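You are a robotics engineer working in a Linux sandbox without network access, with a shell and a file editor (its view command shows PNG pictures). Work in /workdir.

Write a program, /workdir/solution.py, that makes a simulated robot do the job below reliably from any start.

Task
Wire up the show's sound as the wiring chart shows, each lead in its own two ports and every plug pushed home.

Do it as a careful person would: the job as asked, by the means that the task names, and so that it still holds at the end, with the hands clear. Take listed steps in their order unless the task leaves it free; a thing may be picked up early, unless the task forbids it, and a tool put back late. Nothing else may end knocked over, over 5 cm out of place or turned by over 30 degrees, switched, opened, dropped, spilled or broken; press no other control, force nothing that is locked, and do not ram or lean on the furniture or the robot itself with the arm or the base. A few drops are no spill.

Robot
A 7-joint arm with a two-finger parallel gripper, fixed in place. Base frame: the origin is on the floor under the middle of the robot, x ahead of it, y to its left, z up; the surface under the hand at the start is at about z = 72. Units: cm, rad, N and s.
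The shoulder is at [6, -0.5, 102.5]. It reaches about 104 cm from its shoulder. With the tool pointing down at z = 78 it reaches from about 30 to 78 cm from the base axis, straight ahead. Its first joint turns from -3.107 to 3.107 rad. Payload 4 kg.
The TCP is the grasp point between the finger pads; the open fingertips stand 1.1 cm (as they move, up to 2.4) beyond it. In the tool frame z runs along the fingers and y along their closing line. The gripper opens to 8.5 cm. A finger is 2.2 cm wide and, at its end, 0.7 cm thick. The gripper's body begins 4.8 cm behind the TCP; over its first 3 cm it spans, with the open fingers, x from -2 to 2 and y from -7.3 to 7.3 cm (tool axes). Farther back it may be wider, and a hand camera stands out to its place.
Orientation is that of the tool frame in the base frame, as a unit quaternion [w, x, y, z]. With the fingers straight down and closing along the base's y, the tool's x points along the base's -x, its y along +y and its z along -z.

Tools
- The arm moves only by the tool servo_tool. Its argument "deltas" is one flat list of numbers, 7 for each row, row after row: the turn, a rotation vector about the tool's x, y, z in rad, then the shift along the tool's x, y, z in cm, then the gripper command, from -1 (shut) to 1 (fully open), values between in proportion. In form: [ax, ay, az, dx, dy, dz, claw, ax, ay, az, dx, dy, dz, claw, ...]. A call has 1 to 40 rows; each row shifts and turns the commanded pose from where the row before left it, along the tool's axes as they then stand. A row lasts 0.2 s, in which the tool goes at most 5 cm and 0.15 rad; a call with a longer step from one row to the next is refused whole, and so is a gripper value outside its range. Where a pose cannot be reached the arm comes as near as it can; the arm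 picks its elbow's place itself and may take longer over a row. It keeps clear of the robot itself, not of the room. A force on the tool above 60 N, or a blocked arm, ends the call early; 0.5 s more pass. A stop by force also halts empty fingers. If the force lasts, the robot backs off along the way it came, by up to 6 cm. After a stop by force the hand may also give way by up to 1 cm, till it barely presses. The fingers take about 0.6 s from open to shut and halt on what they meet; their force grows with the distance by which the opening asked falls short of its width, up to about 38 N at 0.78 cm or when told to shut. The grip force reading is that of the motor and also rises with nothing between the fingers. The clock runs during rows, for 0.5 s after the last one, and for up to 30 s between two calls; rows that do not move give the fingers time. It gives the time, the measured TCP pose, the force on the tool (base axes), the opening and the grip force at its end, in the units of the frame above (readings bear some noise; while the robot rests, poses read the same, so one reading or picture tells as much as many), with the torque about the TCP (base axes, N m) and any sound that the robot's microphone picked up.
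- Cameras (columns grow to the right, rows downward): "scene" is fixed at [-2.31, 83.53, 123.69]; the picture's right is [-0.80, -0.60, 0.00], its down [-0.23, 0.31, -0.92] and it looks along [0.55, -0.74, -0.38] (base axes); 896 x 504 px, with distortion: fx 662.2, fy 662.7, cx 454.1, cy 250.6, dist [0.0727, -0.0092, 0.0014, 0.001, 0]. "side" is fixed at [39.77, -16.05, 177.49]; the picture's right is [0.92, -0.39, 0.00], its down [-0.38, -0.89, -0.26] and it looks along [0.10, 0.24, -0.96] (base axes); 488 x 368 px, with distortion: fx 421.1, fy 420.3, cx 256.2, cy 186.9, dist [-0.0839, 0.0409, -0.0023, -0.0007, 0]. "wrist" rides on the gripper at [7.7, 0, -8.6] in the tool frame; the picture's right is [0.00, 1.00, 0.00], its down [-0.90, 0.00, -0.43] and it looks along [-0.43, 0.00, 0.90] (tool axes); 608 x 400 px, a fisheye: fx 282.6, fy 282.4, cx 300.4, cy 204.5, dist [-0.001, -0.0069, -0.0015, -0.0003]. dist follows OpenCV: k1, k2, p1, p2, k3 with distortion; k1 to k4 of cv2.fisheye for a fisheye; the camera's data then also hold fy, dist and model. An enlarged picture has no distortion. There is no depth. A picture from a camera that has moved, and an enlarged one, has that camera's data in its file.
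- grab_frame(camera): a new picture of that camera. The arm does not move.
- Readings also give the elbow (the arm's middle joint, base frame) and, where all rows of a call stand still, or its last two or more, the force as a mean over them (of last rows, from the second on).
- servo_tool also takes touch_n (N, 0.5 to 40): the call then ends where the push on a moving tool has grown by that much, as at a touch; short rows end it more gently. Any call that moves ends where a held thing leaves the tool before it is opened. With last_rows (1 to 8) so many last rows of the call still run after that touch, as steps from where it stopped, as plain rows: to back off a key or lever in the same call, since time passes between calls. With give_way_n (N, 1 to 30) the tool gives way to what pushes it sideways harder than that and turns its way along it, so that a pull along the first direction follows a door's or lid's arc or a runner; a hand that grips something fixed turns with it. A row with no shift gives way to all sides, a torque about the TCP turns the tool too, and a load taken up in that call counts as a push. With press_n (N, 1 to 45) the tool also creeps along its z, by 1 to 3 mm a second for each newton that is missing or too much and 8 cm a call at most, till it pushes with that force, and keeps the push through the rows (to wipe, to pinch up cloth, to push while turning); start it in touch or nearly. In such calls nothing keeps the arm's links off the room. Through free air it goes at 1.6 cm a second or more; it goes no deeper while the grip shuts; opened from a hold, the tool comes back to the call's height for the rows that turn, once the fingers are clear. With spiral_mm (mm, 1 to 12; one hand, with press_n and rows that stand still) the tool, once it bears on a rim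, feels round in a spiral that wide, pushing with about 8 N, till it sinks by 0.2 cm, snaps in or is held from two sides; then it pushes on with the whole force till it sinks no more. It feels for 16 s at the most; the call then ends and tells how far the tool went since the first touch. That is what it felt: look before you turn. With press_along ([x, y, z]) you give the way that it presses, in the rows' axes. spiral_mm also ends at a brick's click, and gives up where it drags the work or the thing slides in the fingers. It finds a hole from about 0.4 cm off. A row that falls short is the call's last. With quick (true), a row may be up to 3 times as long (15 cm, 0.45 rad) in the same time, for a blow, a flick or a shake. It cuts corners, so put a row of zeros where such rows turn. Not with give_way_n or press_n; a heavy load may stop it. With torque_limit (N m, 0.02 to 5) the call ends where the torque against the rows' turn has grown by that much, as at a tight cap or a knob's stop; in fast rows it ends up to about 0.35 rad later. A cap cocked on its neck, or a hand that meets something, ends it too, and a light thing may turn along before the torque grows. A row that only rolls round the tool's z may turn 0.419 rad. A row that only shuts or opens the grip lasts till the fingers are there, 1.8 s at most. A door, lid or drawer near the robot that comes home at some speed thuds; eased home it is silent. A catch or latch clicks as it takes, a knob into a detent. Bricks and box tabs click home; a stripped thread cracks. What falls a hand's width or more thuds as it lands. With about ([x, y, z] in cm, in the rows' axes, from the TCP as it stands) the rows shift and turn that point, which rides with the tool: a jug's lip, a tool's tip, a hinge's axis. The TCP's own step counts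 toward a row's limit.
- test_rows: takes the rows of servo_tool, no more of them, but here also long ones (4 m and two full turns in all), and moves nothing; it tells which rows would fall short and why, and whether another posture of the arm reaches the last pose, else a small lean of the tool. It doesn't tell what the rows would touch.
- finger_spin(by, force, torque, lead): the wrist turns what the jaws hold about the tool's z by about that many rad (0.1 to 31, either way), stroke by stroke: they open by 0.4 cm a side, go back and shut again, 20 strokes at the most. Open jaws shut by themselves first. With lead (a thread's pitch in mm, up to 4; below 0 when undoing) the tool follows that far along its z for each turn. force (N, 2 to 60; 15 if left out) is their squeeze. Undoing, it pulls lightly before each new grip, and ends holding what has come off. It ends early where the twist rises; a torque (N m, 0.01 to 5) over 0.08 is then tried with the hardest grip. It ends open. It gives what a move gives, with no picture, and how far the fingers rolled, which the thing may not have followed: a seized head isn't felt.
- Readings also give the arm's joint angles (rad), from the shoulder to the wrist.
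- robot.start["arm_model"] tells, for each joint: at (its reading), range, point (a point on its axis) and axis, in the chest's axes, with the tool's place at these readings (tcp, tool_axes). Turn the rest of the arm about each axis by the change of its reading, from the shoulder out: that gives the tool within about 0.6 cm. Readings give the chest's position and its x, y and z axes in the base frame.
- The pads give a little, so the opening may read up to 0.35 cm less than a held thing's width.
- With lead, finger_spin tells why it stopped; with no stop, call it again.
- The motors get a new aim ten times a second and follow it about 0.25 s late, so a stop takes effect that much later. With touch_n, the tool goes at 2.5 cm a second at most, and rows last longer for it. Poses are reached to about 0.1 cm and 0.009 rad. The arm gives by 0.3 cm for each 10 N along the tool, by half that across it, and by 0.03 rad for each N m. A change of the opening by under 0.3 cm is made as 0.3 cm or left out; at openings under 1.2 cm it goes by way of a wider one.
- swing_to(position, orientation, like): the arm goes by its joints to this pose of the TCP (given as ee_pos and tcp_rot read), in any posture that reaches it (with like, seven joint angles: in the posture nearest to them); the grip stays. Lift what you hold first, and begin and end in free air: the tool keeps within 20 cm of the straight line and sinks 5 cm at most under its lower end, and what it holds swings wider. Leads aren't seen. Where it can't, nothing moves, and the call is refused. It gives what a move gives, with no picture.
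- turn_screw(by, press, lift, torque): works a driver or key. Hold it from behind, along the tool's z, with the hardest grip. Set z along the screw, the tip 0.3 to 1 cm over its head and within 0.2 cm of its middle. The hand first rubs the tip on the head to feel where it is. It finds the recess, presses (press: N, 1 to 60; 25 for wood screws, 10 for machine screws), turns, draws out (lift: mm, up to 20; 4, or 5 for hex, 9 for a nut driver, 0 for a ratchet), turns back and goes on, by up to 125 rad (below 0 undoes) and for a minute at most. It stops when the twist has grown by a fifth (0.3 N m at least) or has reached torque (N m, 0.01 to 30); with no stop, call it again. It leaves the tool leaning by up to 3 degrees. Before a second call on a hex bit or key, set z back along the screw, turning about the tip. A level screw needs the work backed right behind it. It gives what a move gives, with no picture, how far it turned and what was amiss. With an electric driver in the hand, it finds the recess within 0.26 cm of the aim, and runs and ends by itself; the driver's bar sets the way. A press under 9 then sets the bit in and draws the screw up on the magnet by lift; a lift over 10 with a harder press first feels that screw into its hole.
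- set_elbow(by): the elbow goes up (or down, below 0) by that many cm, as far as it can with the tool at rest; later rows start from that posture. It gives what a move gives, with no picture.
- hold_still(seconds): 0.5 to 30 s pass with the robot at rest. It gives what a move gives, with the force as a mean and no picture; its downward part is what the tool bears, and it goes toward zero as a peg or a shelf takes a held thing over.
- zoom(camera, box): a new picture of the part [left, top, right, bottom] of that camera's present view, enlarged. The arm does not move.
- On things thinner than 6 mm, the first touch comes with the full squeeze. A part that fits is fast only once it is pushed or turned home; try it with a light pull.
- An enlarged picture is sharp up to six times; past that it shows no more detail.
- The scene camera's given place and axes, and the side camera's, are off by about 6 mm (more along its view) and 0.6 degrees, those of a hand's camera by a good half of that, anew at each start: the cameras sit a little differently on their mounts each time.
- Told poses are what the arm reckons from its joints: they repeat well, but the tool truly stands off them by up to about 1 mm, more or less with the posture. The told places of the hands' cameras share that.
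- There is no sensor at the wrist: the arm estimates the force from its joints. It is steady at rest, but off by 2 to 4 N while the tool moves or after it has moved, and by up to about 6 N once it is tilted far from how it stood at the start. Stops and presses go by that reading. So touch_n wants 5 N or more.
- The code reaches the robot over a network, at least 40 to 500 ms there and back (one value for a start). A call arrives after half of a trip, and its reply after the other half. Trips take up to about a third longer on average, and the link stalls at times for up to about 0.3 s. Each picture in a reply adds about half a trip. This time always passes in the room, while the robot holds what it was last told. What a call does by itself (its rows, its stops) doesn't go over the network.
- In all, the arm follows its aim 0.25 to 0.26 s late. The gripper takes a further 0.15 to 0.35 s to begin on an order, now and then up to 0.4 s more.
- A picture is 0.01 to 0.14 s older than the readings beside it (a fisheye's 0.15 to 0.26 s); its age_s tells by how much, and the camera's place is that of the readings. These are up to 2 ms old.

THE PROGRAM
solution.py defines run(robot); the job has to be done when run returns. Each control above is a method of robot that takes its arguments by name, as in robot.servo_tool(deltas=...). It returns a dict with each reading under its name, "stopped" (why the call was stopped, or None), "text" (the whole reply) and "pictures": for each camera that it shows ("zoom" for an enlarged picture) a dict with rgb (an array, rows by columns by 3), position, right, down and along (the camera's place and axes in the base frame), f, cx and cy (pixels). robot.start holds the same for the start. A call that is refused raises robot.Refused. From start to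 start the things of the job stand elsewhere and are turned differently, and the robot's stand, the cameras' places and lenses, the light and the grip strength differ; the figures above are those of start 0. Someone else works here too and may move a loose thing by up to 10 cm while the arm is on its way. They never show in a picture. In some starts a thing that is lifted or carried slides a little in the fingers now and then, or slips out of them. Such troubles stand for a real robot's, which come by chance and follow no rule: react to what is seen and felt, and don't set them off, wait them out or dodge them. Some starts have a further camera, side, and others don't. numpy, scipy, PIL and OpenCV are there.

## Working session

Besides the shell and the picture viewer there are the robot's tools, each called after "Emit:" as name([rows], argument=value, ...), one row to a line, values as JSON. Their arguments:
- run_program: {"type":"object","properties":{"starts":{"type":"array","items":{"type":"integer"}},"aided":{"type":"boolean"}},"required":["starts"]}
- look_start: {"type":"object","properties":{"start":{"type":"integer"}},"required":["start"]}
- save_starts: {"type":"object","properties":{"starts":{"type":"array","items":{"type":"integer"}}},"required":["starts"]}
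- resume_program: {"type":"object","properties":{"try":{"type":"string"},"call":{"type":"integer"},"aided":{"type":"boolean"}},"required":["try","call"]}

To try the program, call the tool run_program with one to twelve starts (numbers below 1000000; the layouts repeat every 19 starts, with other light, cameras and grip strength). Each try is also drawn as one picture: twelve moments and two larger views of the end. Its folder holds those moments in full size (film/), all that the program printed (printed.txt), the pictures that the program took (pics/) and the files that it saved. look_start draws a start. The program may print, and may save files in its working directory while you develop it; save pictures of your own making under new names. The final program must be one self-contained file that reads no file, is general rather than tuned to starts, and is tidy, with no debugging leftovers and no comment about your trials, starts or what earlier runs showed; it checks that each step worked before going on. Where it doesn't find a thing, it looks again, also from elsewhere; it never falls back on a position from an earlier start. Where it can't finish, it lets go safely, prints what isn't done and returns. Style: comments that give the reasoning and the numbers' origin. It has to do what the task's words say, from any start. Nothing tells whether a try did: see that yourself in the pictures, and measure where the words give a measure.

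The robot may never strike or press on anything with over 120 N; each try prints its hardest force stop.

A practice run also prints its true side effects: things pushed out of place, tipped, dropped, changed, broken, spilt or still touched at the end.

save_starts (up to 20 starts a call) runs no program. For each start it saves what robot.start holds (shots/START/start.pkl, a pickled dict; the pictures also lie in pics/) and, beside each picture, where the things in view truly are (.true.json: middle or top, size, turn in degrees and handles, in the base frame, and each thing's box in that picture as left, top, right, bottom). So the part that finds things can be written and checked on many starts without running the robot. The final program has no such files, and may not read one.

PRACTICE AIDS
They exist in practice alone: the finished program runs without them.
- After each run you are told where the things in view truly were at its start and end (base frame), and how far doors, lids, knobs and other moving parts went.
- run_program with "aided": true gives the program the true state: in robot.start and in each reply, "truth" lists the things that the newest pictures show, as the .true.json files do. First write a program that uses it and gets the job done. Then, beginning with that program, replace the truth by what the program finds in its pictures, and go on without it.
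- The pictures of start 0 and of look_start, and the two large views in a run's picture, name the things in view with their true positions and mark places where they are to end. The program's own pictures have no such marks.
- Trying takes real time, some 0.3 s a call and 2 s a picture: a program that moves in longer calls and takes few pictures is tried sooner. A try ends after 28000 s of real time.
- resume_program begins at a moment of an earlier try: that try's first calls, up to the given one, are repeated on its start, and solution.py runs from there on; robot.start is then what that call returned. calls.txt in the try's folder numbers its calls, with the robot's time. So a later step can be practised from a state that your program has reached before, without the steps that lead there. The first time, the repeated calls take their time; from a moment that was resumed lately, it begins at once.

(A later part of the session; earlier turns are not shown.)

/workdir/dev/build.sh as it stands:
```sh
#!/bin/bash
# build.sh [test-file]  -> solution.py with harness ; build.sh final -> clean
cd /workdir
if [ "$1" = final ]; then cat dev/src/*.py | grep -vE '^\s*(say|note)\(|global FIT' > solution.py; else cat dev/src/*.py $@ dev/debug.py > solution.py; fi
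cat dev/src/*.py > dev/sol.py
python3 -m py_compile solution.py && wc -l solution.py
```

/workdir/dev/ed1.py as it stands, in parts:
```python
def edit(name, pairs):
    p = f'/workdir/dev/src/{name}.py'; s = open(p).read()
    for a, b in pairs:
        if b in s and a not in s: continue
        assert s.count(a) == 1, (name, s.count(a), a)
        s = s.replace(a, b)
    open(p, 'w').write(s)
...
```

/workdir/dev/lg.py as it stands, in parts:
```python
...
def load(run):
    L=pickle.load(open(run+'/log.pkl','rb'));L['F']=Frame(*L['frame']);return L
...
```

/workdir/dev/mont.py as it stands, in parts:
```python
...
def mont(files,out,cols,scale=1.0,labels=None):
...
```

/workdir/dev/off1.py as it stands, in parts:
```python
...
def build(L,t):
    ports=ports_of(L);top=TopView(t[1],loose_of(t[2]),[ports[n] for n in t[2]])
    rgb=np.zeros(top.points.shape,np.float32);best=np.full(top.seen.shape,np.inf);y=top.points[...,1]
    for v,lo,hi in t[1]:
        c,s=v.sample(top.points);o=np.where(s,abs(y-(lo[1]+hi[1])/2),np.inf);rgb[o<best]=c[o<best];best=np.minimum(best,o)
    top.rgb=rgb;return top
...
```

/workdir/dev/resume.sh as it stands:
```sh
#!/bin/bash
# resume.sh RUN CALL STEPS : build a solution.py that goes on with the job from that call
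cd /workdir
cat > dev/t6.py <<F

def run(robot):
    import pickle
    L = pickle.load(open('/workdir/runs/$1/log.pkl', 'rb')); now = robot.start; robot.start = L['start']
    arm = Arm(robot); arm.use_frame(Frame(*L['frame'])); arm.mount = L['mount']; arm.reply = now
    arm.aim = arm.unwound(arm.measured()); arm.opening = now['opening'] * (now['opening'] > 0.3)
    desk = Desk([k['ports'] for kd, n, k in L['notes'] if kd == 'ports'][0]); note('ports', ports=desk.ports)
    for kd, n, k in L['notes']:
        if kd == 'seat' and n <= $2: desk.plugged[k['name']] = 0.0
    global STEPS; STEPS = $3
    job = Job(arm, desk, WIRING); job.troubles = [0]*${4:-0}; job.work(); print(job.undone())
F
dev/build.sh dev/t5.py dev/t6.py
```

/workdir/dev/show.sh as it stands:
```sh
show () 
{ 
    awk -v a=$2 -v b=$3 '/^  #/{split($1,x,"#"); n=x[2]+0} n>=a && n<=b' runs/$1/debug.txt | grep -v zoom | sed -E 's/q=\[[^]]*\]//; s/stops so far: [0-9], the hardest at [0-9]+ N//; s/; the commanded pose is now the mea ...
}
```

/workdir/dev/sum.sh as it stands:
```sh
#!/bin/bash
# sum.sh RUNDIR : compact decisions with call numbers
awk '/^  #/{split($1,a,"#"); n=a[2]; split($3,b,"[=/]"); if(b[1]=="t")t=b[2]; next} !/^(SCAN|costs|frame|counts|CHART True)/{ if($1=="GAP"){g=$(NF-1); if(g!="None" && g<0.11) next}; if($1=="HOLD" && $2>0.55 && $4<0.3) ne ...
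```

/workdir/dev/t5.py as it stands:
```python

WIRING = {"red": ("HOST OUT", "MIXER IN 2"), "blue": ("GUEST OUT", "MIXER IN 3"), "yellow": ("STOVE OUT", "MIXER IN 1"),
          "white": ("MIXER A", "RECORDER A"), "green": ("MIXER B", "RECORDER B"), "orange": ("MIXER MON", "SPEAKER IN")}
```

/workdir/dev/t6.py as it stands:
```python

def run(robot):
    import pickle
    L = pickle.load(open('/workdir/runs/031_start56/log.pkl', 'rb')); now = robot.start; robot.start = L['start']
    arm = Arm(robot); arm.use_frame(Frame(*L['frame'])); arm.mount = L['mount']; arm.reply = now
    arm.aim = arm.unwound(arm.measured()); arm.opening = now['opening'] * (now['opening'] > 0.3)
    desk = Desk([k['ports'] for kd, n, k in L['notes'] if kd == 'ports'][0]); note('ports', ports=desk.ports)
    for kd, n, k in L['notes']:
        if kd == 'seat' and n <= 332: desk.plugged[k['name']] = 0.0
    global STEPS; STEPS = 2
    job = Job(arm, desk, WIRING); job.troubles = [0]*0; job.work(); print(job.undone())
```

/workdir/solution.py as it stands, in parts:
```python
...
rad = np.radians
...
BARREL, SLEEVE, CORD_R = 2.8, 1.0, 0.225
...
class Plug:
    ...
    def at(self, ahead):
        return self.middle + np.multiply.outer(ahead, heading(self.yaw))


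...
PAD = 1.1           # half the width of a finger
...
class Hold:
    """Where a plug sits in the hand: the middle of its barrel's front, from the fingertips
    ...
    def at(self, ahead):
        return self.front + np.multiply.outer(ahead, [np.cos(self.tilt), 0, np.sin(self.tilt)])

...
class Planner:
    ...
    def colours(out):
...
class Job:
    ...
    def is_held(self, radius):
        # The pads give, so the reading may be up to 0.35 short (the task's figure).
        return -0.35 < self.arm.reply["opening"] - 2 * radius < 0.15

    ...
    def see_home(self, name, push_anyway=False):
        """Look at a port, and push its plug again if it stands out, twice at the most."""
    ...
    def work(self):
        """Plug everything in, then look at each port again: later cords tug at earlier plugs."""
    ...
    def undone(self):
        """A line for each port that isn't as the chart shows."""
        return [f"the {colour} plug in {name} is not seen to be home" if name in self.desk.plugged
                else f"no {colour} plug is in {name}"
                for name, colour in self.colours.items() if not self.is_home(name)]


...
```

Emit:
run_program(starts=[133,135,137,138,141,142,144,145,146,149,150,151])

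```text
start 133: the program ran to its end; ended at 962 s after 556 calls; force stops 0; side effects: none; picture: runs/033_start133/film.png
truly, at the start (base frame, cm): red lead middle [52.7, 39.7, 72.3]; red plug middle [48.4, 24.9, 72.6], turned 58.0 degrees; red plug middle [51.7, 25.0, 72.6], turned 168.0 degrees; blue lead middle [41.6, 34.3, 72.3]; blue plug middle [39.7, 19.3, 72.6], turned 171.0 degrees; blue plug middle [43.5, 19.2, 72.6], turned 133.0 degrees; yellow lead middle [57.7, 33.3, 72.4]; yellow plug middle [57.9, 18.3, 72.6], turned -177.0 degrees; yellow plug middle [61.4, 18.7, 72.6], turned -165.0 degrees; white lead middle [38.4, -9.6, 72.3]; white plug middle [39.9, 6.6, 72.7], turned -7.0 degrees; white plug middle [43.5, 5.2, 72.7], turned 30.0 degrees; green lead middle [59.2, -16.8, 72.3]; green plug middle [58.2, -1.0, 72.7], turned 160.0 degrees; green plug middle [62.0, -1.2, 72.7], turned 3.0 degrees; orange lead middle [45.3, -11.7, 72.3]
truly, at the end (base frame, cm): red lead middle [50.0, 30.0, 74.5]; red plug middle [62.3, 45.5, 76.0], turned 97.0 degrees; red plug middle [62.3, 16.9, 76.0], turned 107.0 degrees; blue lead middle [49.9, 25.1, 73.8]; blue plug middle [62.3, 37.5, 76.0], turned 157.0 degrees; blue plug middle [62.3, 12.5, 76.0], turned 100.0 degrees; yellow lead middle [48.3, 24.5, 73.8]; yellow plug middle [62.3, 29.5, 76.0], turned -92.0 degrees; yellow plug middle [62.3, 21.3, 76.0], turned -93.0 degrees; white lead middle [58.7, 2.8, 75.1]; white plug middle [63.1, -10.8, 76.0], turned 86.0 degrees; white plug middle [63.1, 6.5, 76.0], turned 83.0 degrees; green lead middle [50.0, -6.0, 73.6]; green plug middle [63.1, -15.6, 76.0], turned 90.0 degrees; green plug middle [63.1, 2.1, 76.0], turned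 61.0 degrees; orange lead middle [50.2, -14.4, 73.8]
All six leads are plugged in as the chart shows.

start 135: the program ran to its end; ended at 749 s after 515 calls; force stops 0; side effects: none; picture: runs/033_start135/film.png
truly, at the start (base frame, cm): red lead middle [63.2, -41.0, 72.3]; red plug middle [48.5, -37.2, 72.6], turned 45.0 degrees; red plug middle [48.0, -41.0, 72.6], turned 64.0 degrees; blue lead middle [58.8, -28.2, 72.3]; blue plug middle [43.7, -29.7, 72.6], turned 100.0 degrees; blue plug middle [44.5, -33.4, 72.6], turned 101.0 degrees; yellow lead middle [65.9, -50.4, 72.3]; yellow plug middle [51.8, -46.4, 72.6], turned -105.0 degrees; yellow plug middle [50.6, -50.0, 72.6], turned 59.0 degrees; white lead middle [12.5, -25.9, 71.4]; white plug middle [28.1, -29.0, 72.7], turned -111.0 degrees; white plug middle [26.7, -32.6, 72.7], turned -111.0 degrees; green lead middle [24.3, -50.5, 72.3]; green plug middle [38.5, -47.4, 72.7], turned 110.0 degrees; green plug middle [40.2, -50.8, 72.7], turned -60.0 degrees; orange lead middle [10.2, -46.0, 72.3]
truly, at the end (base frame, cm): red lead middle [61.3, -41.1, 74.2]; red plug middle [75.5, -52.3, 76.0], turned 180.0 degrees; red plug middle [46.9, -52.3, 76.0], turned 179.0 degrees; blue lead middle [55.1, -40.3, 74.1]; blue plug middle [67.5, -52.3, 76.0], turned 180.0 degrees; blue plug middle [42.5, -52.3, 76.0], turned -1.0 degrees; yellow lead middle [59.5, -39.6, 73.4]; yellow plug middle [59.5, -52.3, 76.0], turned 2.0 degrees; yellow plug middle [51.3, -52.3, 76.0], turned 170.0 degrees; white lead middle [27.4, -39.2, 73.7]; white plug middle [19.2, -53.1, 76.0], turned -180.0 degrees; white plug middle [36.5, -53.1, 76.0], turned 177.0 degrees; green lead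 middle [23.2, -39.7, 73.7]; green plug middle [14.4, -53.1, 76.0], turned -1.0 degrees; green plug middle [32.1, -53.1, 76.0], turned -19.0 degrees; orange lead middle [15.9, -40.0, 74.1]
All six leads are plugged in as the chart shows.

start 137: the program ran to its end; ended at 1411 s after 919 calls; force stops 0; side effects: none; picture: runs/033_start137/film.png
truly, at the start (base frame, cm): red lead middle [52.9, -37.8, 72.4]; red plug middle [38.8, -34.0, 72.6], turned -51.0 degrees; red plug middle [37.9, -37.7, 72.6], turned 72.0 degrees; blue lead middle [60.3, -21.2, 72.3]; blue plug middle [45.5, -24.4, 72.6], turned 101.0 degrees; blue plug middle [46.8, -28.0, 72.6], turned 63.0 degrees; yellow lead middle [66.2, -32.9, 72.3]; yellow plug middle [51.2, -34.9, 72.6], turned -74.0 degrees; yellow plug middle [52.2, -38.5, 72.6], turned 62.0 degrees; white lead middle [19.3, -24.0, 72.3]; white plug middle [34.2, -20.0, 72.7], turned 99.0 degrees; white plug middle [35.3, -23.6, 72.7], turned -69.0 degrees; green lead middle [10.7, -38.4, 72.4]; green plug middle [26.6, -38.5, 72.7], turned 91.0 degrees; green plug middle [26.0, -41.9, 72.7], turned 84.0 degrees; orange lead middle [7.1, -35.9, 72.7]
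truly, at the end (base frame, cm): red lead middle [65.3, -38.1, 74.2]; red plug middle [75.5, -42.3, 76.0], turned 180.0 degrees; red plug middle [46.9, -42.3, 76.0], turned 0.0 degrees; blue lead middle [55.3, -30.3, 73.8]; blue plug middle [67.5, -42.3, 76.0], turned 179.0 degrees; blue plug middle [42.5, -42.3, 76.0], turned 136.0 degrees; yellow lead middle [53.1, -28.0, 73.8]; yellow plug middle [51.3, -42.3, 76.0], turned 3.0 degrees; yellow plug middle [59.5, -42.3, 76.0], turned 7.0 degrees; white lead middle [27.8, -29.2, 73.5]; white plug middle [19.2, -43.1, 76.0], turned -179.0 degrees; white plug middle [36.5, -43.1, 76.0], turned -162.0 degrees; green lead middle [17.8, -31.5, 74.0]; green plug middle [14.4, -43.1, 76.0], turned -1.0 degrees; green plug middle [32.1, -43.1, 76.0], turned -9.0 degrees; orange lead middle [14.6, -31.3, 74.9]
All six leads are plugged in as the chart shows.

start 138: the program ran to its end; ended at 656 s after 464 calls; force stops 0; side effects: none; picture: runs/033_start138/film.png
truly, at the start (base frame, cm): red lead middle [20.7, 48.4, 72.3]; red plug middle [32.6, 38.2, 72.6], turned 56.0 degrees; red plug middle [33.4, 41.5, 72.6], turned 66.0 degrees; blue lead middle [28.1, 38.2, 72.3]; blue plug middle [37.3, 30.4, 72.6], turned -174.0 degrees; blue plug middle [41.0, 31.3, 72.6], turned 177.0 degrees; yellow lead middle [34.9, 46.6, 72.3]; yellow plug middle [45.3, 35.9, 72.6], turned 71.0 degrees; yellow plug middle [47.7, 38.3, 72.6], turned -136.0 degrees; white lead middle [47.2, 7.4, 72.3]; white plug middle [36.3, 19.0, 72.7], turned -158.0 degrees; white plug middle [39.3, 21.2, 72.7], turned 43.0 degrees; green lead middle [65.1, 20.3, 72.3]; green plug middle [52.0, 28.5, 72.7], turned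 -127.0 degrees; green plug middle [53.8, 31.8, 72.7], turned 64.0 degrees; orange lead middle [61.8, 11.4, 72.3]
truly, at the end (base frame, cm): red lead middle [26.9, 42.9, 74.1]; red plug middle [46.2, 41.9, 76.0], turned -46.0 degrees; red plug middle [26.0, 62.1, 76.0], turned -54.0 degrees; blue lead middle [32.0, 39.4, 73.9]; blue plug middle [31.7, 56.4, 76.0], turned -65.0 degrees; blue plug middle [49.3, 38.8, 76.0], turned -73.0 degrees; yellow lead middle [32.6, 38.0, 73.7]; yellow plug middle [37.3, 50.8, 76.0], turned 141.0 degrees; yellow plug middle [43.1, 45.0, 76.0], turned -57.0 degrees; white lead middle [51.1, 18.3, 73.7]; white plug middle [66.4, 22.9, 76.0], turned 130.0 degrees; white plug middle [54.2, 35.1, 76.0], turned 135.0 degrees; green lead middle [53.3, 16.2, 74.0]; green plug middle [69.8, 19.5, 76.0], turned 134.0 degrees; green plug middle [57.3, 32.0, 76.0], turned -44.0 degrees; orange lead middle [59.5, 11.3, 74.2]
All six leads are plugged in as the chart shows.

start 141: the program ran to its end; ended at 893 s after 581 calls; force stops 0; side effects: none; picture: runs/033_start141/film.png
truly, at the start (base frame, cm): red lead middle [44.0, 62.0, 72.4]; red plug middle [38.7, 47.4, 72.6], turned -162.0 degrees; red plug middle [43.8, 47.1, 72.6], turned -87.0 degrees; blue lead middle [28.0, 60.9, 72.2]; blue plug middle [31.1, 46.0, 72.6], turned -161.0 degrees; blue plug middle [34.7, 47.3, 72.6], turned -161.0 degrees; yellow lead middle [42.5, 49.4, 72.3]; yellow plug middle [48.2, 35.3, 72.6], turned 33.0 degrees; yellow plug middle [51.4, 37.2, 72.6], turned 50.0 degrees; white lead middle [28.5, 12.7, 72.3]; white plug middle [30.4, 28.4, 72.7], turned 102.0 degrees; white plug middle [33.7, 27.7, 72.7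], turned -8.0 degrees; green lead middle [45.5, -1.2, 72.3]; green plug middle [46.4, 14.7, 72.7], turned 145.0 degrees; green plug middle [50.1, 14.1, 72.7], turned 1.0 degrees; orange lead middle [36.7, 10.8, 72.3]
truly, at the end (base frame, cm): red lead middle [41.3, 51.2, 73.9]; red plug middle [52.3, 65.5, 76.0], turned -90.0 degrees; red plug middle [52.3, 36.9, 76.0], turned -102.0 degrees; blue lead middle [40.5, 45.1, 73.8]; blue plug middle [52.3, 57.5, 76.0], turned -91.0 degrees; blue plug middle [52.3, 32.5, 76.0], turned 110.0 degrees; yellow lead middle [38.2, 45.2, 73.9]; yellow plug middle [52.3, 49.5, 76.0], turned 104.0 degrees; yellow plug middle [52.3, 41.3, 76.0], turned -118.0 degrees; white lead middle [39.1, 17.6, 73.8]; white plug middle [53.1, 9.2, 76.0], turned 89.0 degrees; white plug middle [53.1, 26.5, 76.0], turned 90.0 degrees; green lead middle [39.1, 13.5, 73.8]; green plug middle [53.1, 4.4, 76.0], turned 82.0 degrees; green plug middle [53.1, 22.1, 76.0], turned 89.0 degrees; orange lead middle [40.2, 5.7, 73.8]
All six leads are plugged in as the chart shows.

start 142: the program ran to its end; ended at 799 s after 532 calls; force stops 0; side effects: none; picture: runs/033_start142/film.png
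truly, at the start (base frame, cm): red lead middle [53.9, 41.6, 72.3]; red plug middle [48.5, 27.4, 72.6], turned 114.0 degrees; red plug middle [52.2, 26.5, 72.6], turned 145.0 degrees; blue lead middle [45.8, 46.2, 72.3]; blue plug middle [39.8, 32.4, 72.6], turned 155.0 degrees; blue plug middle [43.4, 31.3, 72.6], turned 117.0 degrees; yellow lead middle [60.8, 41.2, 72.3]; yellow plug middle [56.8, 27.4, 72.6], turned -20.0 degrees; yellow plug middle [60.2, 25.9, 72.6], turned 145.0 degrees; white lead middle [38.1, 0.8, 72.3]; white plug middle [38.5, 16.7, 72.7], turned 1.0 degrees; white plug middle [42.2, 16.2, 72.7], turned -2.0 degrees; green lead middle [59.4, 0.2, 72.5]; green plug middle [57.8, 16.2, 72.7], turned -176.0 degrees; green plug middle [62.4, 15.7, 72.7], turned 177.0 degrees; orange lead middle [56.7, -3.0, 72.4]
truly, at the end (base frame, cm): red lead middle [51.1, 41.0, 74.4]; red plug middle [62.3, 55.5, 76.0], turned -91.0 degrees; red plug middle [62.3, 26.9, 76.0], turned -90.0 degrees; blue lead middle [50.0, 35.6, 73.9]; blue plug middle [62.3, 47.5, 76.0], turned 94.0 degrees; blue plug middle [62.3, 22.5, 76.0], turned 94.0 degrees; yellow lead middle [48.1, 35.7, 73.9]; yellow plug middle [62.3, 39.5, 76.0], turned 92.0 degrees; yellow plug middle [62.3, 31.3, 76.0], turned -93.0 degrees; white lead middle [49.0, 7.8, 73.7]; white plug middle [63.1, -0.8, 76.0], turned -72.0 degrees; white plug middle [63.1, 16.5, 76.0], turned -69.0 degrees; green lead middle [53.6, -1.7, 73.8]; green plug middle [63.1, -5.6, 76.0], turned 89.0 degrees; green plug middle [63.1, 12.1, 76.0], turned 100.0 degrees; orange lead middle [57.4, -9.1, 73.8]
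All six leads are plugged in as the chart shows.

start 144: the program ran to its end; ended at 840 s after 571 calls; force stops 0; side effects: none; picture: runs/033_start144/film.png
truly, at the start (base frame, cm): red lead middle [21.7, 38.8, 72.4]; red plug middle [32.4, 28.1, 72.6], turned -157.0 degrees; red plug middle [35.3, 32.1, 72.6], turned -115.0 degrees; blue lead middle [32.2, 35.7, 72.3]; blue plug middle [38.6, 22.7, 72.6], turned -142.0 degrees; blue plug middle [42.5, 23.9, 72.6], turned 56.0 degrees; yellow lead middle [28.8, 49.2, 72.3]; yellow plug middle [36.8, 36.9, 72.6], turned 33.0 degrees; yellow plug middle [40.0, 38.8, 72.6], turned -150.0 degrees; white lead middle [50.5, 4.3, 72.4]; white plug middle [37.1, 12.9, 72.7], turned -128.0 degrees; white plug middle [39.5, 15.7, 72.7], turned -135.0 degrees; green lead middle [70.4, 8.7, 72.3]; green plug middle [57.4, 16.8, 72.7], turned -125.0 degrees; green plug middle [59.1, 20.2, 72.7], turned 67.0 degrees; orange lead middle [61.7, -2.2, 72.3]
truly, at the end (base frame, cm): red lead middle [28.4, 37.2, 74.1]; red plug middle [26.0, 55.0, 76.0], turned 137.0 degrees; red plug middle [46.2, 34.8, 76.0], turned -50.0 degrees; blue lead middle [32.6, 32.8, 74.2]; blue plug middle [31.7, 49.3, 76.0], turned 177.0 degrees; blue plug middle [49.3, 31.7, 76.0], turned -46.0 degrees; yellow lead middle [28.5, 39.6, 73.4]; yellow plug middle [37.3, 43.7, 76.0], turned 136.0 degrees; yellow plug middle [43.1, 37.9, 76.0], turned 136.0 degrees; white lead middle [52.6, 10.5, 73.9]; white plug middle [66.4, 15.8, 76.0], turned 135.0 degrees; white plug middle [54.2, 28.0, 76.0], turned 134.0 degrees; green lead middle [53.4, 9.2, 74.2]; green plug middle [69.8, 12.4, 76.0], turned 134.0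 degrees; green plug middle [57.3, 24.9, 76.0], turned -42.0 degrees; orange lead middle [59.7, 5.5, 74.1]
All six leads are plugged in as the chart shows.

start 145: the program ran to its end; ended at 1201 s after 702 calls; force stops 0; side effects: none; picture: runs/033_start145/film.png
truly, at the start (base frame, cm): red lead middle [71.3, -29.0, 72.3]; red plug middle [57.2, -34.6, 72.6], turned 81.0 degrees; red plug middle [59.0, -37.9, 72.6], turned 100.0 degrees; blue lead middle [56.3, -20.2, 70.6]; blue plug middle [41.6, -23.3, 72.6], turned 113.0 degrees; blue plug middle [43.3, -26.9, 72.6], turned 115.0 degrees; yellow lead middle [63.0, -45.7, 72.3]; yellow plug middle [49.3, -41.4, 72.6], turned -111.0 degrees; yellow plug middle [47.7, -44.9, 72.6], turned 54.0 degrees; white lead middle [12.2, -22.8, 72.3]; white plug middle [28.1, -23.6, 72.7], turned -94.0 degrees; white plug middle [27.5, -27.3, 72.7], turned -96.0 degrees; green lead middle [19.4, -43.2, 72.3]; green plug middle [35.3, -43.1, 72.7], turned 67.0 degrees; green plug middle [34.8, -46.8, 72.7], turned -90.0 degrees; orange lead middle [18.9, -31.6, 72.3]
truly, at the end (base frame, cm): red lead middle [61.3, -36.1, 74.1]; red plug middle [75.5, -47.3, 76.0], turned 180.0 degrees; red plug middle [46.9, -47.3, 76.0], turned 1.0 degrees; blue lead middle [55.3, -35.4, 74.1]; blue plug middle [67.5, -47.3, 76.0], turned -180.0 degrees; blue plug middle [42.5, -47.3, 76.0], turned 179.0 degrees; yellow lead middle [57.4, -33.4, 73.4]; yellow plug middle [59.5, -47.3, 76.0], turned 2.0 degrees; yellow plug middle [51.3, -47.3, 76.0], turned 174.0 degrees; white lead middle [27.0, -33.9, 73.6]; white plug middle [19.2, -48.1, 76.0], turned -177.0 degrees; white plug middle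 [36.5, -48.1, 76.0], turned -170.0 degrees; green lead middle [25.2, -35.6, 73.8]; green plug middle [14.4, -48.1, 76.0], turned -1.0 degrees; green plug middle [32.1, -48.1, 76.0], turned -7.0 degrees; orange lead middle [15.2, -35.4, 73.9]
All six leads are plugged in as the chart shows.

start 146: the program ran to its end; ended at 703 s after 498 calls; force stops 0; side effects: none; picture: runs/033_start146/film.png
truly, at the start (base frame, cm): red lead middle [53.4, 57.2, 72.4]; red plug middle [44.5, 43.2, 72.6], turned 3.0 degrees; red plug middle [49.7, 44.8, 72.6], turned -124.0 degrees; blue lead middle [39.3, 53.8, 72.3]; blue plug middle [34.9, 39.3, 72.6], turned 161.0 degrees; blue plug middle [38.7, 38.7, 72.6], turned 123.0 degrees; yellow lead middle [55.1, 46.5, 72.4]; yellow plug middle [52.9, 31.7, 72.6], turned 173.0 degrees; yellow plug middle [56.6, 32.0, 72.6], turned -47.0 degrees; white lead middle [35.1, 3.1, 72.3]; white plug middle [33.2, 18.9, 72.7], turned 163.0 degrees; white plug middle [37.0, 18.9, 72.7], turned 6.0 degrees; green lead middle [54.5, -1.9, 72.3]; green plug middle [50.8, 13.1, 72.7], turned -175.0 degrees; green plug middle [54.5, 14.2, 72.7], turned 19.0 degrees; orange lead middle [51.2, 7.9, 72.3]
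truly, at the end (base frame, cm): red lead middle [46.2, 46.0, 74.5]; red plug middle [57.3, 60.5, 76.0], turned -90.0 degrees; red plug middle [57.3, 31.9, 76.0], turned -91.0 degrees; blue lead middle [45.0, 40.4, 74.2]; blue plug middle [57.3, 52.5, 76.0], turned -95.0 degrees; blue plug middle [57.3, 27.5, 76.0], turned 90.0 degrees; yellow lead middle [42.7, 40.5, 74.4]; yellow plug middle [57.3, 44.5, 76.0], turned -85.0 degrees; yellow plug middle [57.3, 36.3, 76.0], turned 90.0 degrees; white lead middle [44.0, 12.7, 73.9]; white plug middle [58.1, 4.2, 76.0], turned -89.0 degrees; white plug middle [58.1, 21.5, 76.0], turned -70.0 degrees; green lead middle [50.6, 2.0, 73.6]; green plug middle [58.1, -0.6, 76.0], turned 89.0 degrees; green plug middle [58.1, 17.1, 76.0], turned 89.0 degrees; orange lead middle [51.0, -1.5, 74.4]
All six leads are plugged in as the chart shows.

start 149: the program ran to its end; ended at 902 s after 530 calls; force stops 0; side effects: none; picture: runs/033_start149/film.png
truly, at the start (base frame, cm): red lead middle [72.4, 8.2, 72.3]; red plug middle [57.9, 4.2, 72.6], turned -53.0 degrees; red plug middle [59.4, 0.6, 72.6], turned -35.0 degrees; blue lead middle [64.0, 18.6, 72.3]; blue plug middle [51.9, 9.5, 72.6], turned 125.0 degrees; blue plug middle [54.5, 6.8, 72.6], turned 87.0 degrees; yellow lead middle [75.7, 10.9, 72.5]; yellow plug middle [65.2, -0.3, 72.6], turned 167.0 degrees; yellow plug middle [68.7, -2.3, 72.6], turned 140.0 degrees; white lead middle [32.5, -6.2, 72.2]; white plug middle [44.6, 4.1, 72.7], turned -56.0 degrees; white plug middle [46.7, 0.9, 72.7], turned -56.0 degrees; green lead middle [37.5, -31.4, 72.3]; green plug middle [46.6, -19.0, 72.7], turned -23.0 degrees; green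 plug middle [49.8, -21.1, 72.7], turned -30.0 degrees; orange lead middle [42.2, -23.0, 72.3]
truly, at the end (base frame, cm): red lead middle [76.5, 9.1, 73.8]; red plug middle [86.8, 12.9, 76.0], turned -135.0 degrees; red plug middle [66.6, -7.4, 76.0], turned -135.0 degrees; blue lead middle [64.0, 6.9, 73.9]; blue plug middle [81.2, 7.2, 76.0], turned -136.0 degrees; blue plug middle [63.5, -10.5, 76.0], turned 46.0 degrees; yellow lead middle [61.9, 8.1, 73.8]; yellow plug middle [75.5, 1.6, 76.0], turned -148.0 degrees; yellow plug middle [69.7, -4.2, 76.0], turned 46.0 degrees; white lead middle [43.7, -11.5, 73.9]; white plug middle [47.6, -27.5, 76.0], turned -135.0 degrees; white plug middle [59.8, -15.3, 76.0], turned -134.0 degrees; green lead middle [40.3, -15.3, 73.9]; green plug middle [44.2, -30.9, 76.0], turned -135.0 degrees; green plug middle [56.7, -18.4, 76.0], turned -135.0 degrees; orange lead middle [37.6, -18.7, 75.0]
All six leads are plugged in as the chart shows.

start 150: the program ran to its end; ended at 865 s after 512 calls; force stops 0; side effects: none; picture: runs/033_start150/film.png
truly, at the start (base frame, cm): red lead middle [50.8, 29.0, 72.3]; red plug middle [47.7, 14.2, 72.6], turned 138.0 degrees; red plug middle [51.5, 13.9, 72.6], turned 156.0 degrees; blue lead middle [42.9, 37.1, 72.3]; blue plug middle [39.9, 22.2, 72.6], turned 167.0 degrees; blue plug middle [43.7, 22.0, 72.6], turned 129.0 degrees; yellow lead middle [61.3, 34.6, 72.3]; yellow plug middle [57.5, 21.3, 72.6], turned -26.0 degrees; yellow plug middle [60.7, 19.4, 72.6], turned 142.0 degrees; white lead middle [40.4, -18.9, 72.3]; white plug middle [38.0, -3.1, 72.7], turned 161.0 degrees; white plug middle [41.8, -3.0, 72.7], turned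 76.0 degrees; green lead middle [55.1, -15.4, 72.3]; green plug middle [58.2, 0.2, 72.7], turned 145.0 degrees; green plug middle [61.8, -0.9, 72.7], turned -12.0 degrees; orange lead middle [44.5, -10.7, 72.4]
truly, at the end (base frame, cm): red lead middle [51.1, 31.0, 74.4]; red plug middle [62.3, 45.5, 76.0], turned 96.0 degrees; red plug middle [62.3, 16.9, 76.0], turned -92.0 degrees; blue lead middle [50.0, 25.6, 74.0]; blue plug middle [62.3, 37.5, 76.0], turned 98.0 degrees; blue plug middle [62.3, 12.5, 76.0], turned 91.0 degrees; yellow lead middle [48.2, 25.6, 73.9]; yellow plug middle [62.3, 29.5, 76.0], turned 95.0 degrees; yellow plug middle [62.3, 21.3, 76.0], turned -93.0 degrees; white lead middle [48.8, -3.1, 73.8]; white plug middle [63.1, -10.8, 76.0], turned 80.0 degrees; white plug middle [63.1, 6.5, 76.0], turned -89.0 degrees; green lead middle [50.5, -5.1, 73.7]; green plug middle [63.1, -15.6, 76.0], turned 88.0 degrees; green plug middle [63.1, 2.1, 76.0], turned 88.0 degrees; orange lead middle [50.0, -14.4, 74.0]
All six leads are plugged in as the chart shows.

start 151: the program ran to its end; ended at 1016 s after 652 calls; force stops 0; side effects: none; picture: runs/033_start151/film.png
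truly, at the start (base frame, cm): red lead middle [75.6, -32.5, 72.3]; red plug middle [61.3, -27.4, 72.6], turned 18.0 degrees; red plug middle [60.5, -31.1, 72.6], turned 60.0 degrees; blue lead middle [61.2, -22.3, 72.3]; blue plug middle [47.0, -27.5, 72.6], turned 108.0 degrees; blue plug middle [48.7, -30.9, 72.6], turned 64.0 degrees; yellow lead middle [73.0, -40.3, 72.3]; yellow plug middle [58.9, -36.2, 72.6], turned -105.0 degrees; yellow plug middle [57.7, -39.8, 72.6], turned 60.0 degrees; white lead middle [29.1, -20.2, 72.3]; white plug middle [44.9, -18.4, 72.7], turned 73.0 degrees; white plug middle [44.9, -22.1, 72.7], turned -84.0 degrees; green lead middle [20.6, -39.3, 72.3]; green plug middle [36.5, -38.8, 72.7], turned 68.0 degrees; green plug middle [36.2, -42.5, 72.7], turned -89.0 degrees; orange lead middle [19.9, -28.3, 72.3]
truly, at the end (base frame, cm): red lead middle [66.1, -31.2, 73.8]; red plug middle [80.5, -42.3, 76.0], turned 180.0 degrees; red plug middle [51.9, -42.3, 76.0], turned 0.0 degrees; blue lead middle [59.9, -30.6, 73.7]; blue plug middle [72.5, -42.2, 76.0], turned 178.0 degrees; blue plug middle [47.5, -42.3, 76.0], turned 1.0 degrees; yellow lead middle [60.7, -28.0, 73.8]; yellow plug middle [64.5, -42.3, 76.0], turned 9.0 degrees; yellow plug middle [56.3, -42.3, 76.0], turned 178.0 degrees; white lead middle [31.9, -28.8, 73.7]; white plug middle [24.2, -43.1, 76.0], turned -66.0 degrees; white plug middle [41.5, -43.1, 76.0], turned -1.0 degrees; green lead middle [30.1, -30.5, 73.9]; green plug middle [19.4, -43.1, 76.0], turned -1.0 degrees; green plug middle [37.1, -43.1, 76.0], turned -2.0 degrees; orange lead middle [20.9, -30.7, 73.8]
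All six leads are plugged in as the chart shows.
```

```bash
cd /workdir; for k in 133 135 137 138 141 142 144 145 146 149 150 151; do echo "== $k"; dev/sum.sh runs/033_start$k 110 | grep -E "TROUBLE|HAUL|SLACK|PUTBACK|AGAIN|GAP"; done; grep -l Traceback runs/033*/debug.txt; ls runs/033_start133/pics | tail -5; ls runs/033_start133/pics | wc -l; cat dev/mont.py
```

```text
== 133
#456 t798 TROUBLE a finger came down on something
== 135
== 137
#116 t150 TROUBLE no orange plug is seen
#368 t555 TROUBLE no orange plug is seen
#383 t577 TROUBLE the arm was stopped over the table
#399 t599 TROUBLE seen from close by, the plug can't be taken
#412 t613 GAP MIXER MON None 0.3833686
#415 t615 GAP MIXER MON None 0.306067
#418 t618 GAP MIXER MON None 0.3365416
#440 t654 GAP MIXER B None 0.3628994
#443 t656 GAP MIXER B None 0.3458718
#446 t659 GAP MIXER B None 0.363105
#446 t659 TROUBLE neither a green plug nor a hold on its cord is seen
#527 t791 TROUBLE a finger came down on something
#540 t811 TROUBLE neither a green plug nor a hold on its cord is seen
#710 t1112 TROUBLE the fingers are 0.3 cm apart, not 1.2
#759 t1177 GAP MIXER MON None 0.3312866
#762 t1179 GAP MIXER MON None 0.330877
#765 t1182 GAP MIXER MON None 0.3879652
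#844 t1318 TROUBLE a finger came down on something
#882 t1378 GAP MIXER MON 0.1 0.840398
#903 t1396 GAP MIXER A 0.1 0.849473
#906 t1398 GAP MIXER B 0.1 0.646036
#909 t1400 GAP MIXER MON 0.1 0.8427736
#912 t1402 GAP RECORDER A 0.1 0.864621
#915 t1404 GAP RECORDER B 0.2 0.7296085
#918 t1406 GAP SPEAKER IN 0.2 0.7789966
== 138
== 141
#347 t533 TROUBLE the fingers are 0.3 cm apart, not 1.2
== 142
#214 t308 GAP RECORDER A 1.0 0.885499
#219 t324 AGAIN RECORDER A 1.0 False
#224 t329 GAP RECORDER A 0.9 0.808185
#229 t347 AGAIN RECORDER A 0.9 True
#475 t724 GAP MIXER A 1.0 0.8942924
#480 t744 AGAIN MIXER A 1.0 False
#485 t748 GAP MIXER A 1.0 0.8382803
#490 t767 AGAIN MIXER A 1.0 True
== 144
== 145
#114 t178 TROUBLE no orange plug is seen
#294 t501 GAP MIXER MON None 0.333766
#297 t504 GAP MIXER MON None 0.3711233
#300 t507 GAP MIXER MON None 0.3172924
#434 t756 TROUBLE the arm was stopped over the table
#617 t1071 GAP MIXER MON None 0.3197802
#620 t1074 GAP MIXER MON None 0.3638288
#623 t1077 GAP MIXER MON None 0.309968
== 146
== 149
#201 t343 SLACK
#346 t608 GAP MIXER IN 1 0.5 0.8660023
#351 t624 AGAIN MIXER IN 1 0.5 True
== 150
#75 t102 GAP HOST OUT 0.1 0.756846
#225 t355 GAP RECORDER A 0.3 0.8821074
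#230 t372 AGAIN RECORDER A 0.3 False
#235 t378 GAP RECORDER A 0.2 0.895687
#240 t398 AGAIN RECORDER A 0.2 True
#347 t600 GAP MIXER IN 1 0.4 0.8375894
#352 t622 AGAIN MIXER IN 1 0.4 True
#478 t832 GAP HOST OUT 0.1 0.7058125
== 151
#126 t151 TROUBLE no orange plug is seen
#177 t244 TROUBLE no orange plug is seen
#238 t342 GAP MIXER MON None 0.540145
#241 t344 GAP MIXER MON None 0.489197
#244 t347 GAP MIXER MON None 0.500572
603_zoom.png
607_zoom.json
607_zoom.png
610_zoom.json
610_zoom.png
258
import cv2,numpy as np,sys
def mont(files,out,cols,scale=1.0,labels=None):
    ims=[]
    for i,f in enumerate(files):
        im=cv2.imread(f) if isinstance(f,str) else f.copy()
        if scale!=1: im=cv2.resize(im,None,fx=scale,fy=scale,interpolation=cv2.INTER_AREA if scale<1 else cv2.INTER_CUBIC)
        cv2.putText(im,str(labels[i]) if labels else (f[-28:] if isinstance(f,str) else str(i)),(5,18),0,0.55,(0,255,255),1,cv2.LINE_AA)
        ims.append(im)
    h=max(i.shape[0] for i in ims);w=max(i.shape[1] for i in ims)
    rows=(len(ims)+cols-1)//cols
    M=np.zeros((rows*h,cols*w,3),np.uint8)
    for k,im in enumerate(ims):
        M[(k//cols)*h:(k//cols)*h+im.shape[0],(k%cols)*w:(k%cols)*w+im.shape[1]]=im
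    cv2.imwrite(out,M)
if __name__=='__main__':
    mont(sys.argv[4:],sys.argv[1],int(sys.argv[2]),float(sys.argv[3]))
```

```bash
cd /workdir && source dev/show.sh; show 033_start142 206 232 420 | grep -v test; echo; show 033_start150 219 241 420 | grep -E "press_n|GAP|AGAIN|NOSNAP"
```

```text
 #206 servo t=290/323 [ -6.31 -20.2 3.66] [-0. 17. 0.] F[-0. 1. 1.] o=1.44 
HOLD 0.69411594 change 0.06 tilt 17.28 [1.82 0. 0.21]
 #208 servo t=292/328 [ -5.04 -20.22 3.61] [-0. 17. 0.] F[-2. 2. 1.] o=1.44 
 #209 servo t=303/344 [ -1.14 -20.24 4.03] [-0. 7. -0.] F[-15. 1. 3.] o=1.40 {'press_n': 32, 'spiral_mm': 3} the tool went since the first touch: [3.04, 0.0, 0.53] | stopped in row 3: it sank and bears again, or is held from two sides
NOSNAP [0.69 0.05 0.03]
 #210 servo t=304/346 [ -1.14 -20.24 4.03] [-0. 7. -0.] F[-3. 2. 0.] o=2.81 
 #211 servo t=306/346 [ -2.43 -20.24 10.99] [-0. 7. -0.] F[-1. 2. -2.] o=2.81 
 #213 servo t=308/348 [-11.75 -20.49 15.34] [-0. 10. -0.] F[-0. 2. 0.] o=2.81 
GAP RECORDER A 1.05 0.8385499
 #216 servo t=310/349 [ -5.89 -20.26 9.98] [ 0. 23. 0.] F[-2. 2. 1.] o=2.40 
 #217 servo t=312/350 [ -3.14 -20.28 3.53] [ 0. 23. 0.] F[-0. 2. 1.] o=2.40 
 #218 servo t=313/351 [ -3.14 -20.27 3.54] [ 0. 23. 0.] F[-0. 2. 1.] o=1.44 
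 #219 servo t=324/366 [ -1.13 -20.24 3.89] [-0. 6. 0.] F[-15. 2. 4.] o=1.44 {'press_n': 45, 'spiral_mm': 3} the tool went since the first touch: [2.7, 0.03, 0.53] | stops so far: 1 | stopped in row 3: the arm was blocked (hand on something outside)
AGAIN RECORDER A 1.05 False
 #220 servo t=325/367 [ -1.13 -20.24 3.9 ] [-0. 6. 0.] F[-2. -0. -1.] o=2.40 stops so far: 1
 #221 servo t=327/368 [ -2.32 -20.28 10.83] [-0. 6. 0.] F[-1. 2. 1.] o=2.40 stops so far: 1
 #223 servo t=329/369 [-11.71 -20.48 15.36] [-0. 10. -0.] F[-1. 3. 0.] o=2.40 stops so far: 1
GAP RECORDER A 0.99 0.8408185
 #226 servo t=331/371 [ -5.81 -20.28 10.01] [-0. 23. -0.] F[-1. 2. 1.] o=2.40 stops so far: 1
 #227 servo t=333/372 [ -3.04 -20.3 3.54] [-0. 23. -0.] F[0. 2. 2.] o=2.40 stops so far: 1
 #228 servo t=334/373 [ -3.05 -20.29 3.54] [-0. 23. -0.] F[-0. 2. 2.] o=1.44 stops so far: 1
 #229 servo t=347/393 [ -1.14 -20.23 3.79] [-0. 10. 1.] F[-11. 3. 1.] o=1.44 {'press_n': 45, 'spiral_mm': 3} the tool went since the first touch: [2.41, 0.01, 0.39] | heard: snap | stops so far: 1 | stopped in row 3: it sank and bears again, or is held from two sides
AGAIN RECORDER A 0.99 True
 #230 servo t=348/394 [ -1.11 -20.24 3.69] [-0. 10. 1.] F[-1. 0. 1.] o=2.40 stops so far: 1
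 #231 servo t=350/395 [ -2.84 -20.32 10.58] [-0. 10. 1.] F[-0. 2. -1.] o=2.40 stops so far: 1

 #219 servo t=347/387 [ -1.16 -20.31 3.85] [0. 7. 0.] F[-14. 0. 4.] o=1.44 {'press_n': 32, 'spiral_mm': 3} the tool went since the first touch: [2.86, -0.02, 0.12] | stopped in row 3: it sank and bears again, or is held from two sides
NOSNAP [ 0.56 0.02 -0.23]
GAP RECORDER A 0.33 0.85821074
 #230 servo t=372/414 [ -1.16 -20.29 3.86] [0. 6. 0.] F[-13. 0. 4.] o=1.44 {'press_n': 45, 'spiral_mm': 3} the tool went since the first touch: [1.94, -0.02, 0.41] | stops so far: 1 | stopped in row 3: the arm was blocked (hand on something outside)
AGAIN RECORDER A 0.33 False
GAP RECORDER A 0.21 0.8695687
 #240 servo t=398/448 [ -1.15 -20.28 3.73] [ 0. 11. 1.] F[-9. -0. 3.] o=1.44 {'press_n': 45, 'spiral_mm': 3} the tool went since the first touch: [1.64, -0.07, 0.37] | heard: snap | stops so far: 1 | stopped in row 3: it sank and bears again, or is held from two sides
AGAIN RECORDER A 0.21 True
```

```bash
cd /workdir && cat > dev/seats.py <<'E'
"""seats.py out cols scale RUN:call,call  -> montage of the zoom pictures of these calls"""
import sys,pickle,cv2,numpy as np
from mont import mont
ims=[];names=[]
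for a in sys.argv[4:]:
    r,ns=a.split(':');L=pickle.load(open('/workdir/runs/%s/log.pkl'%r,'rb'))
    for n in ns.split(','):
        im=L['log'][int(n)-1][2]['pictures']['zoom']['rgb'][...,::-1];s=300/max(im.shape[:2])
        ims.append(cv2.resize(im,None,fx=s,fy=s,interpolation=cv2.INTER_AREA));names.append(r[9:]+':'+n)
mont(ims,sys.argv[1],int(sys.argv[2]),float(sys.argv[3]),names)
E
python3 dev/seats.py dev/m1.png 4 1 033_start151:238,241,244 033_start137:909,915,918 033_start142:214,224
```

```text
(no output)
```

View /workdir/dev/m1.png

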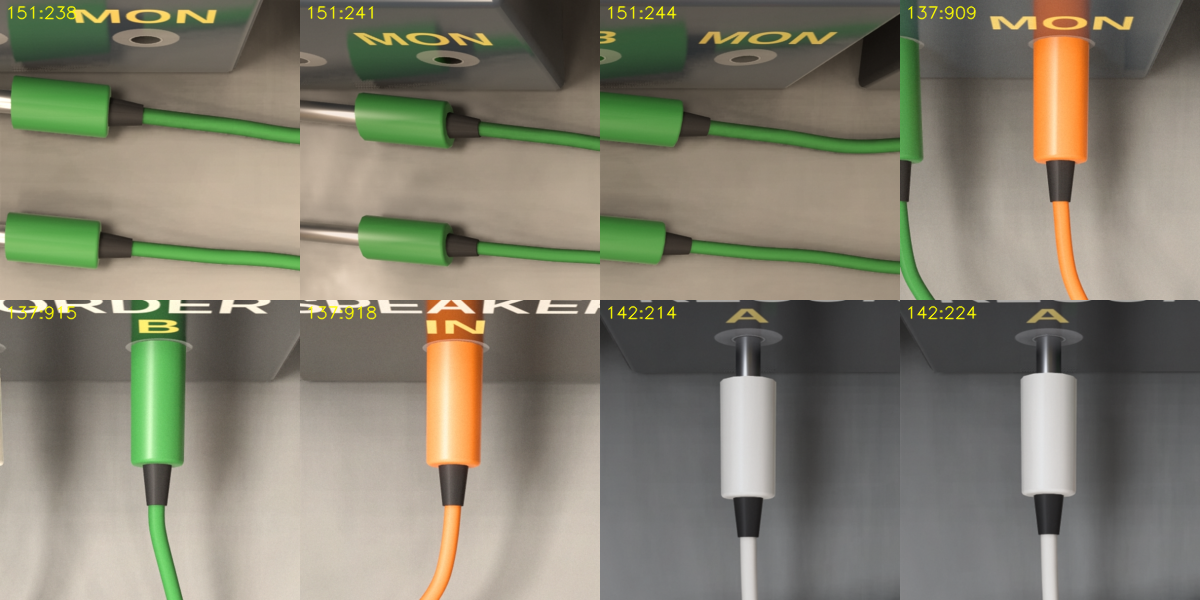

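```bash
cd /workdir && cp -r dev/src dev/src_v8 && grep -h "^AGAIN" runs/02[3-9]*/debug.txt runs/03*/debug.txt | awk '{print $NF}' | sort | uniq -c; for f in runs/02[3-9]*/debug.txt runs/03*/debug.txt; do n=$(grep -c ^AGAIN $f); [ $n -gt 0 ] && echo $f $(grep ^AGAIN $f | sed 's/AGAIN//' | tr '\n' ';'); done
cat > dev/ed3.py <<'E'
from ed1 import edit
edit('g_work', [
('''        """Take a plug that stands out of its port again, and push it as hard as a plug needs.

        The hand starts with more tilt, as it sags more.
        """
        arm, tilt = self.arm, rad(23)
        hold = Hold(Hold((0, 0, -0.45), tilt).at(BARREL / 2 + 0.9), tilt)
''', '''        """Push a plug that stands out of its port as hard as a plug needs.

        Under that push the barrel would slide through the fingers, so they shut on the
        sleeve and bear on the barrel's rear.  The hand starts with more tilt, as it sags more.
        """
        arm, tilt = self.arm, rad(20)
        hold = Hold(Hold((0, 0, -0.65), tilt).at(BARREL + PAD + 0.4), tilt)
'''),
('''                if self.is_held(self.sizes[self.colours[name]][0]):
''', '''                if arm.reply["opening"] > 0.15:
'''),
])
E
cd dev && python3 ed3.py; cd ..; cat > dev/rehome.sh <<'E'
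#!/bin/bash
# rehome.sh RUN CALL PORT : build a solution.py that pushes that port's plug home from that call
cd /workdir
dev/resume.sh $1 $2 0 > /dev/null
sed -i "s/job.work(); print(job.undone())/job.see_home('$3'); print(job.desk.plugged['$3'], job.heard)/" dev/t6.py
dev/build.sh dev/t5.py dev/t6.py
E
chmod +x dev/rehome.sh; dev/rehome.sh 033_start142 214 "RECORDER A"
```

```text
      3 False
     16 True
runs/023_start20/debug.txt MIXER MON 0.75 True;
runs/023_start37/debug.txt GUEST OUT 0.54 True;
runs/028_start24/debug.txt HOST OUT 0.24 True;
runs/028_start26/debug.txt MIXER MON 1.02 True;
runs/028_start39/debug.txt MIXER B 0.3 True;
runs/028_start45/debug.txt RECORDER B 1.08 True; GUEST OUT 0.48 True;
runs/031_start41/debug.txt HOST OUT 0.48 True; MIXER MON 0.39 True;
runs/031_start48/debug.txt RECORDER B 1.05 True;
runs/031_start53/debug.txt SPEAKER IN 0.99 True;
runs/033_start142/debug.txt RECORDER A 1.05 False; RECORDER A 0.99 True; MIXER A 1.08 False; MIXER A 1.02 True;
runs/033_start149/debug.txt MIXER IN 1 0.54 True;
runs/033_start150/debug.txt RECORDER A 0.33 False; RECORDER A 0.21 True; MIXER IN 1 0.48 True;
2012 solution.py
```

Emit:
resume_program(try="033_start142", call=214)

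```text
start 142: the program ran to its end; ended at 352 s after 25 calls; force stops 0; side effects: none; picture: runs/034_start142/film.png
truly, at the start (base frame, cm): red lead middle [53.9, 41.6, 72.3]; red plug middle [48.5, 27.4, 72.6], turned 114.0 degrees; red plug middle [52.2, 26.5, 72.6], turned 145.0 degrees; blue lead middle [45.8, 46.2, 72.3]; blue plug middle [39.8, 32.4, 72.6], turned 155.0 degrees; blue plug middle [43.4, 31.3, 72.6], turned 117.0 degrees; yellow lead middle [60.8, 41.2, 72.3]; yellow plug middle [56.8, 27.4, 72.6], turned -20.0 degrees; yellow plug middle [60.2, 25.9, 72.6], turned 145.0 degrees; white lead middle [38.1, 0.8, 72.3]; white plug middle [38.5, 16.7, 72.7], turned 1.0 degrees; white plug middle [42.2, 16.2, 72.7], turned -2.0 degrees; green lead middle [59.4, 0.2, 72.5]; green plug middle [57.8, 16.2, 72.7], turned -176.0 degrees; green plug middle [62.4, 15.7, 72.7], turned 177.0 degrees; orange lead middle [56.7, -3.0, 72.4]
truly, at the end (base frame, cm): red lead middle [55.6, 56.8, 73.0]; red plug middle [62.3, 55.5, 76.0], turned -91.0 degrees; red plug middle [52.6, 38.8, 72.6], turned 171.0 degrees; blue lead middle [46.5, 50.4, 73.0]; blue plug middle [62.3, 47.5, 76.0], turned 90.0 degrees; blue plug middle [44.1, 34.3, 72.6], turned 6.0 degrees; yellow lead middle [60.8, 41.2, 72.3]; yellow plug middle [56.8, 27.4, 72.6], turned -20.0 degrees; yellow plug middle [60.2, 25.9, 72.6], turned 145.0 degrees; white lead middle [44.8, -2.3, 72.9]; white plug middle [62.1, -0.9, 76.0], turned -75.0 degrees; white plug middle [42.1, 14.9, 72.7], turned 173.0 degrees; green lead middle [55.4, -6.6, 72.9]; green plug middle [63.1, -5.6, 76.0], turned 89.0 degrees; green plug middle [55.5, 12.6, 72.7], turned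 7.0 degrees; orange lead middle [56.5, -10.7, 73.1]
1.05 set()
```

```bash
cd /workdir && source dev/show.sh; show 034_start142 1 25 420 | grep -v test
```

```text
 #2 servo t=310/2 [-11.71 -20.51 15.42] [ 0. 10. 0.] F[-0. 2. -1.] o=2.81 
GAP RECORDER A 1.08 0.8274973
 #5 servo t=312/4 [ -7.55 -20.22 10.02] [ 0. 20. 0.] F[-1. 1. 1.] o=2.40 
 #6 servo t=314/5 [ -5.09 -20.28 3.48] [-0. 20. 0.] F[-1. 2. 1.] o=2.40 
 #7 servo t=315/6 [ -5.1 -20.29 3.47] [-0. 20. 0.] F[-1. 2. 1.] o=0.72 
 #8 servo t=325/27 [ -5.02 -20.28 3.82] [0. 2. 0.] F[-15. 2. 3.] o=0.76 {'press_n': 45, 'spiral_mm': 3} the tool went since the first touch: [0.81, -0.02, 0.53] | stops so far: 1 | stopped in row 3: the arm was blocked
AGAIN RECORDER A 1.08 False
 #9 servo t=326/29 [ -5.05 -20.29 3.7 ] [0. 2. 0.] F[-2. 1. -1.] o=2.40 stops so far: 1
 #10 servo t=328/29 [ -5.23 -20.38 10.72] [0. 2. 0.] F[-2. 2. -1.] o=2.40 stops so far: 1
 #12 servo t=330/31 [-11.63 -20.55 15.49] [ 0. 10. 0.] F[-1. 2. -1.] o=2.40 stops so far: 1
GAP RECORDER A 1.05 0.8395504
 #15 servo t=332/33 [ -7.48 -20.31 10.01] [ 0. 20. 0.] F[-1. 3. 1.] o=2.40 stops so far: 1
 #16 servo t=334/34 [ -5.07 -20.28 3.45] [ 0. 20. 0.] F[-1. 1. 1.] o=2.40 stops so far: 1
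 #17 servo t=335/35 [ -5.07 -20.29 3.47] [ 0. 20. 0.] F[-1. 1. 1.] o=0.72 stops so far: 1
 #18 servo t=342/47 [ -4.93 -20.32 4.21] [ 0. 19. 0.] F[-8. 1. 2.] o=0.32 {'press_n': 45, 'spiral_mm': 3} the tool went since the first touch: [0.17, -0.04, 0.73] | stops so far: 1
 #19 servo t=346/58 [ -4.94 -20.31 4.01] [ 0. 10. -0.] F[-31. 8. 14.] o=0.36 {'press_n': 45} stops so far: 2 | stopped in row 15: the arm was blocked
AGAIN RECORDER A 1.05 False
 #20 servo t=348/61 [ -4.98 -20.3 4.02] [ 0. 11. -0.] F[-1. 2. -0.] o=2.40 stops so far: 2
 #21 servo t=349/62 [ -6.12 -20.29 10.75] [ 0. 11. -0.] F[-0. 1. -1.] o=2.40 stops so far: 2
 #23 servo t=351/63 [-11.52 -20.55 15.26] [ 0. 10. -0.] F[1. 2. 1.] o=2.40 stops so far: 2
 #24 servo t=352/64 [-11.73 -20.54 15.42] [-0. 10. -0.] F[ 1. 3. -0.] o=2.40 stops so far: 2
GAP RECORDER A 1.05 0.8336419
```

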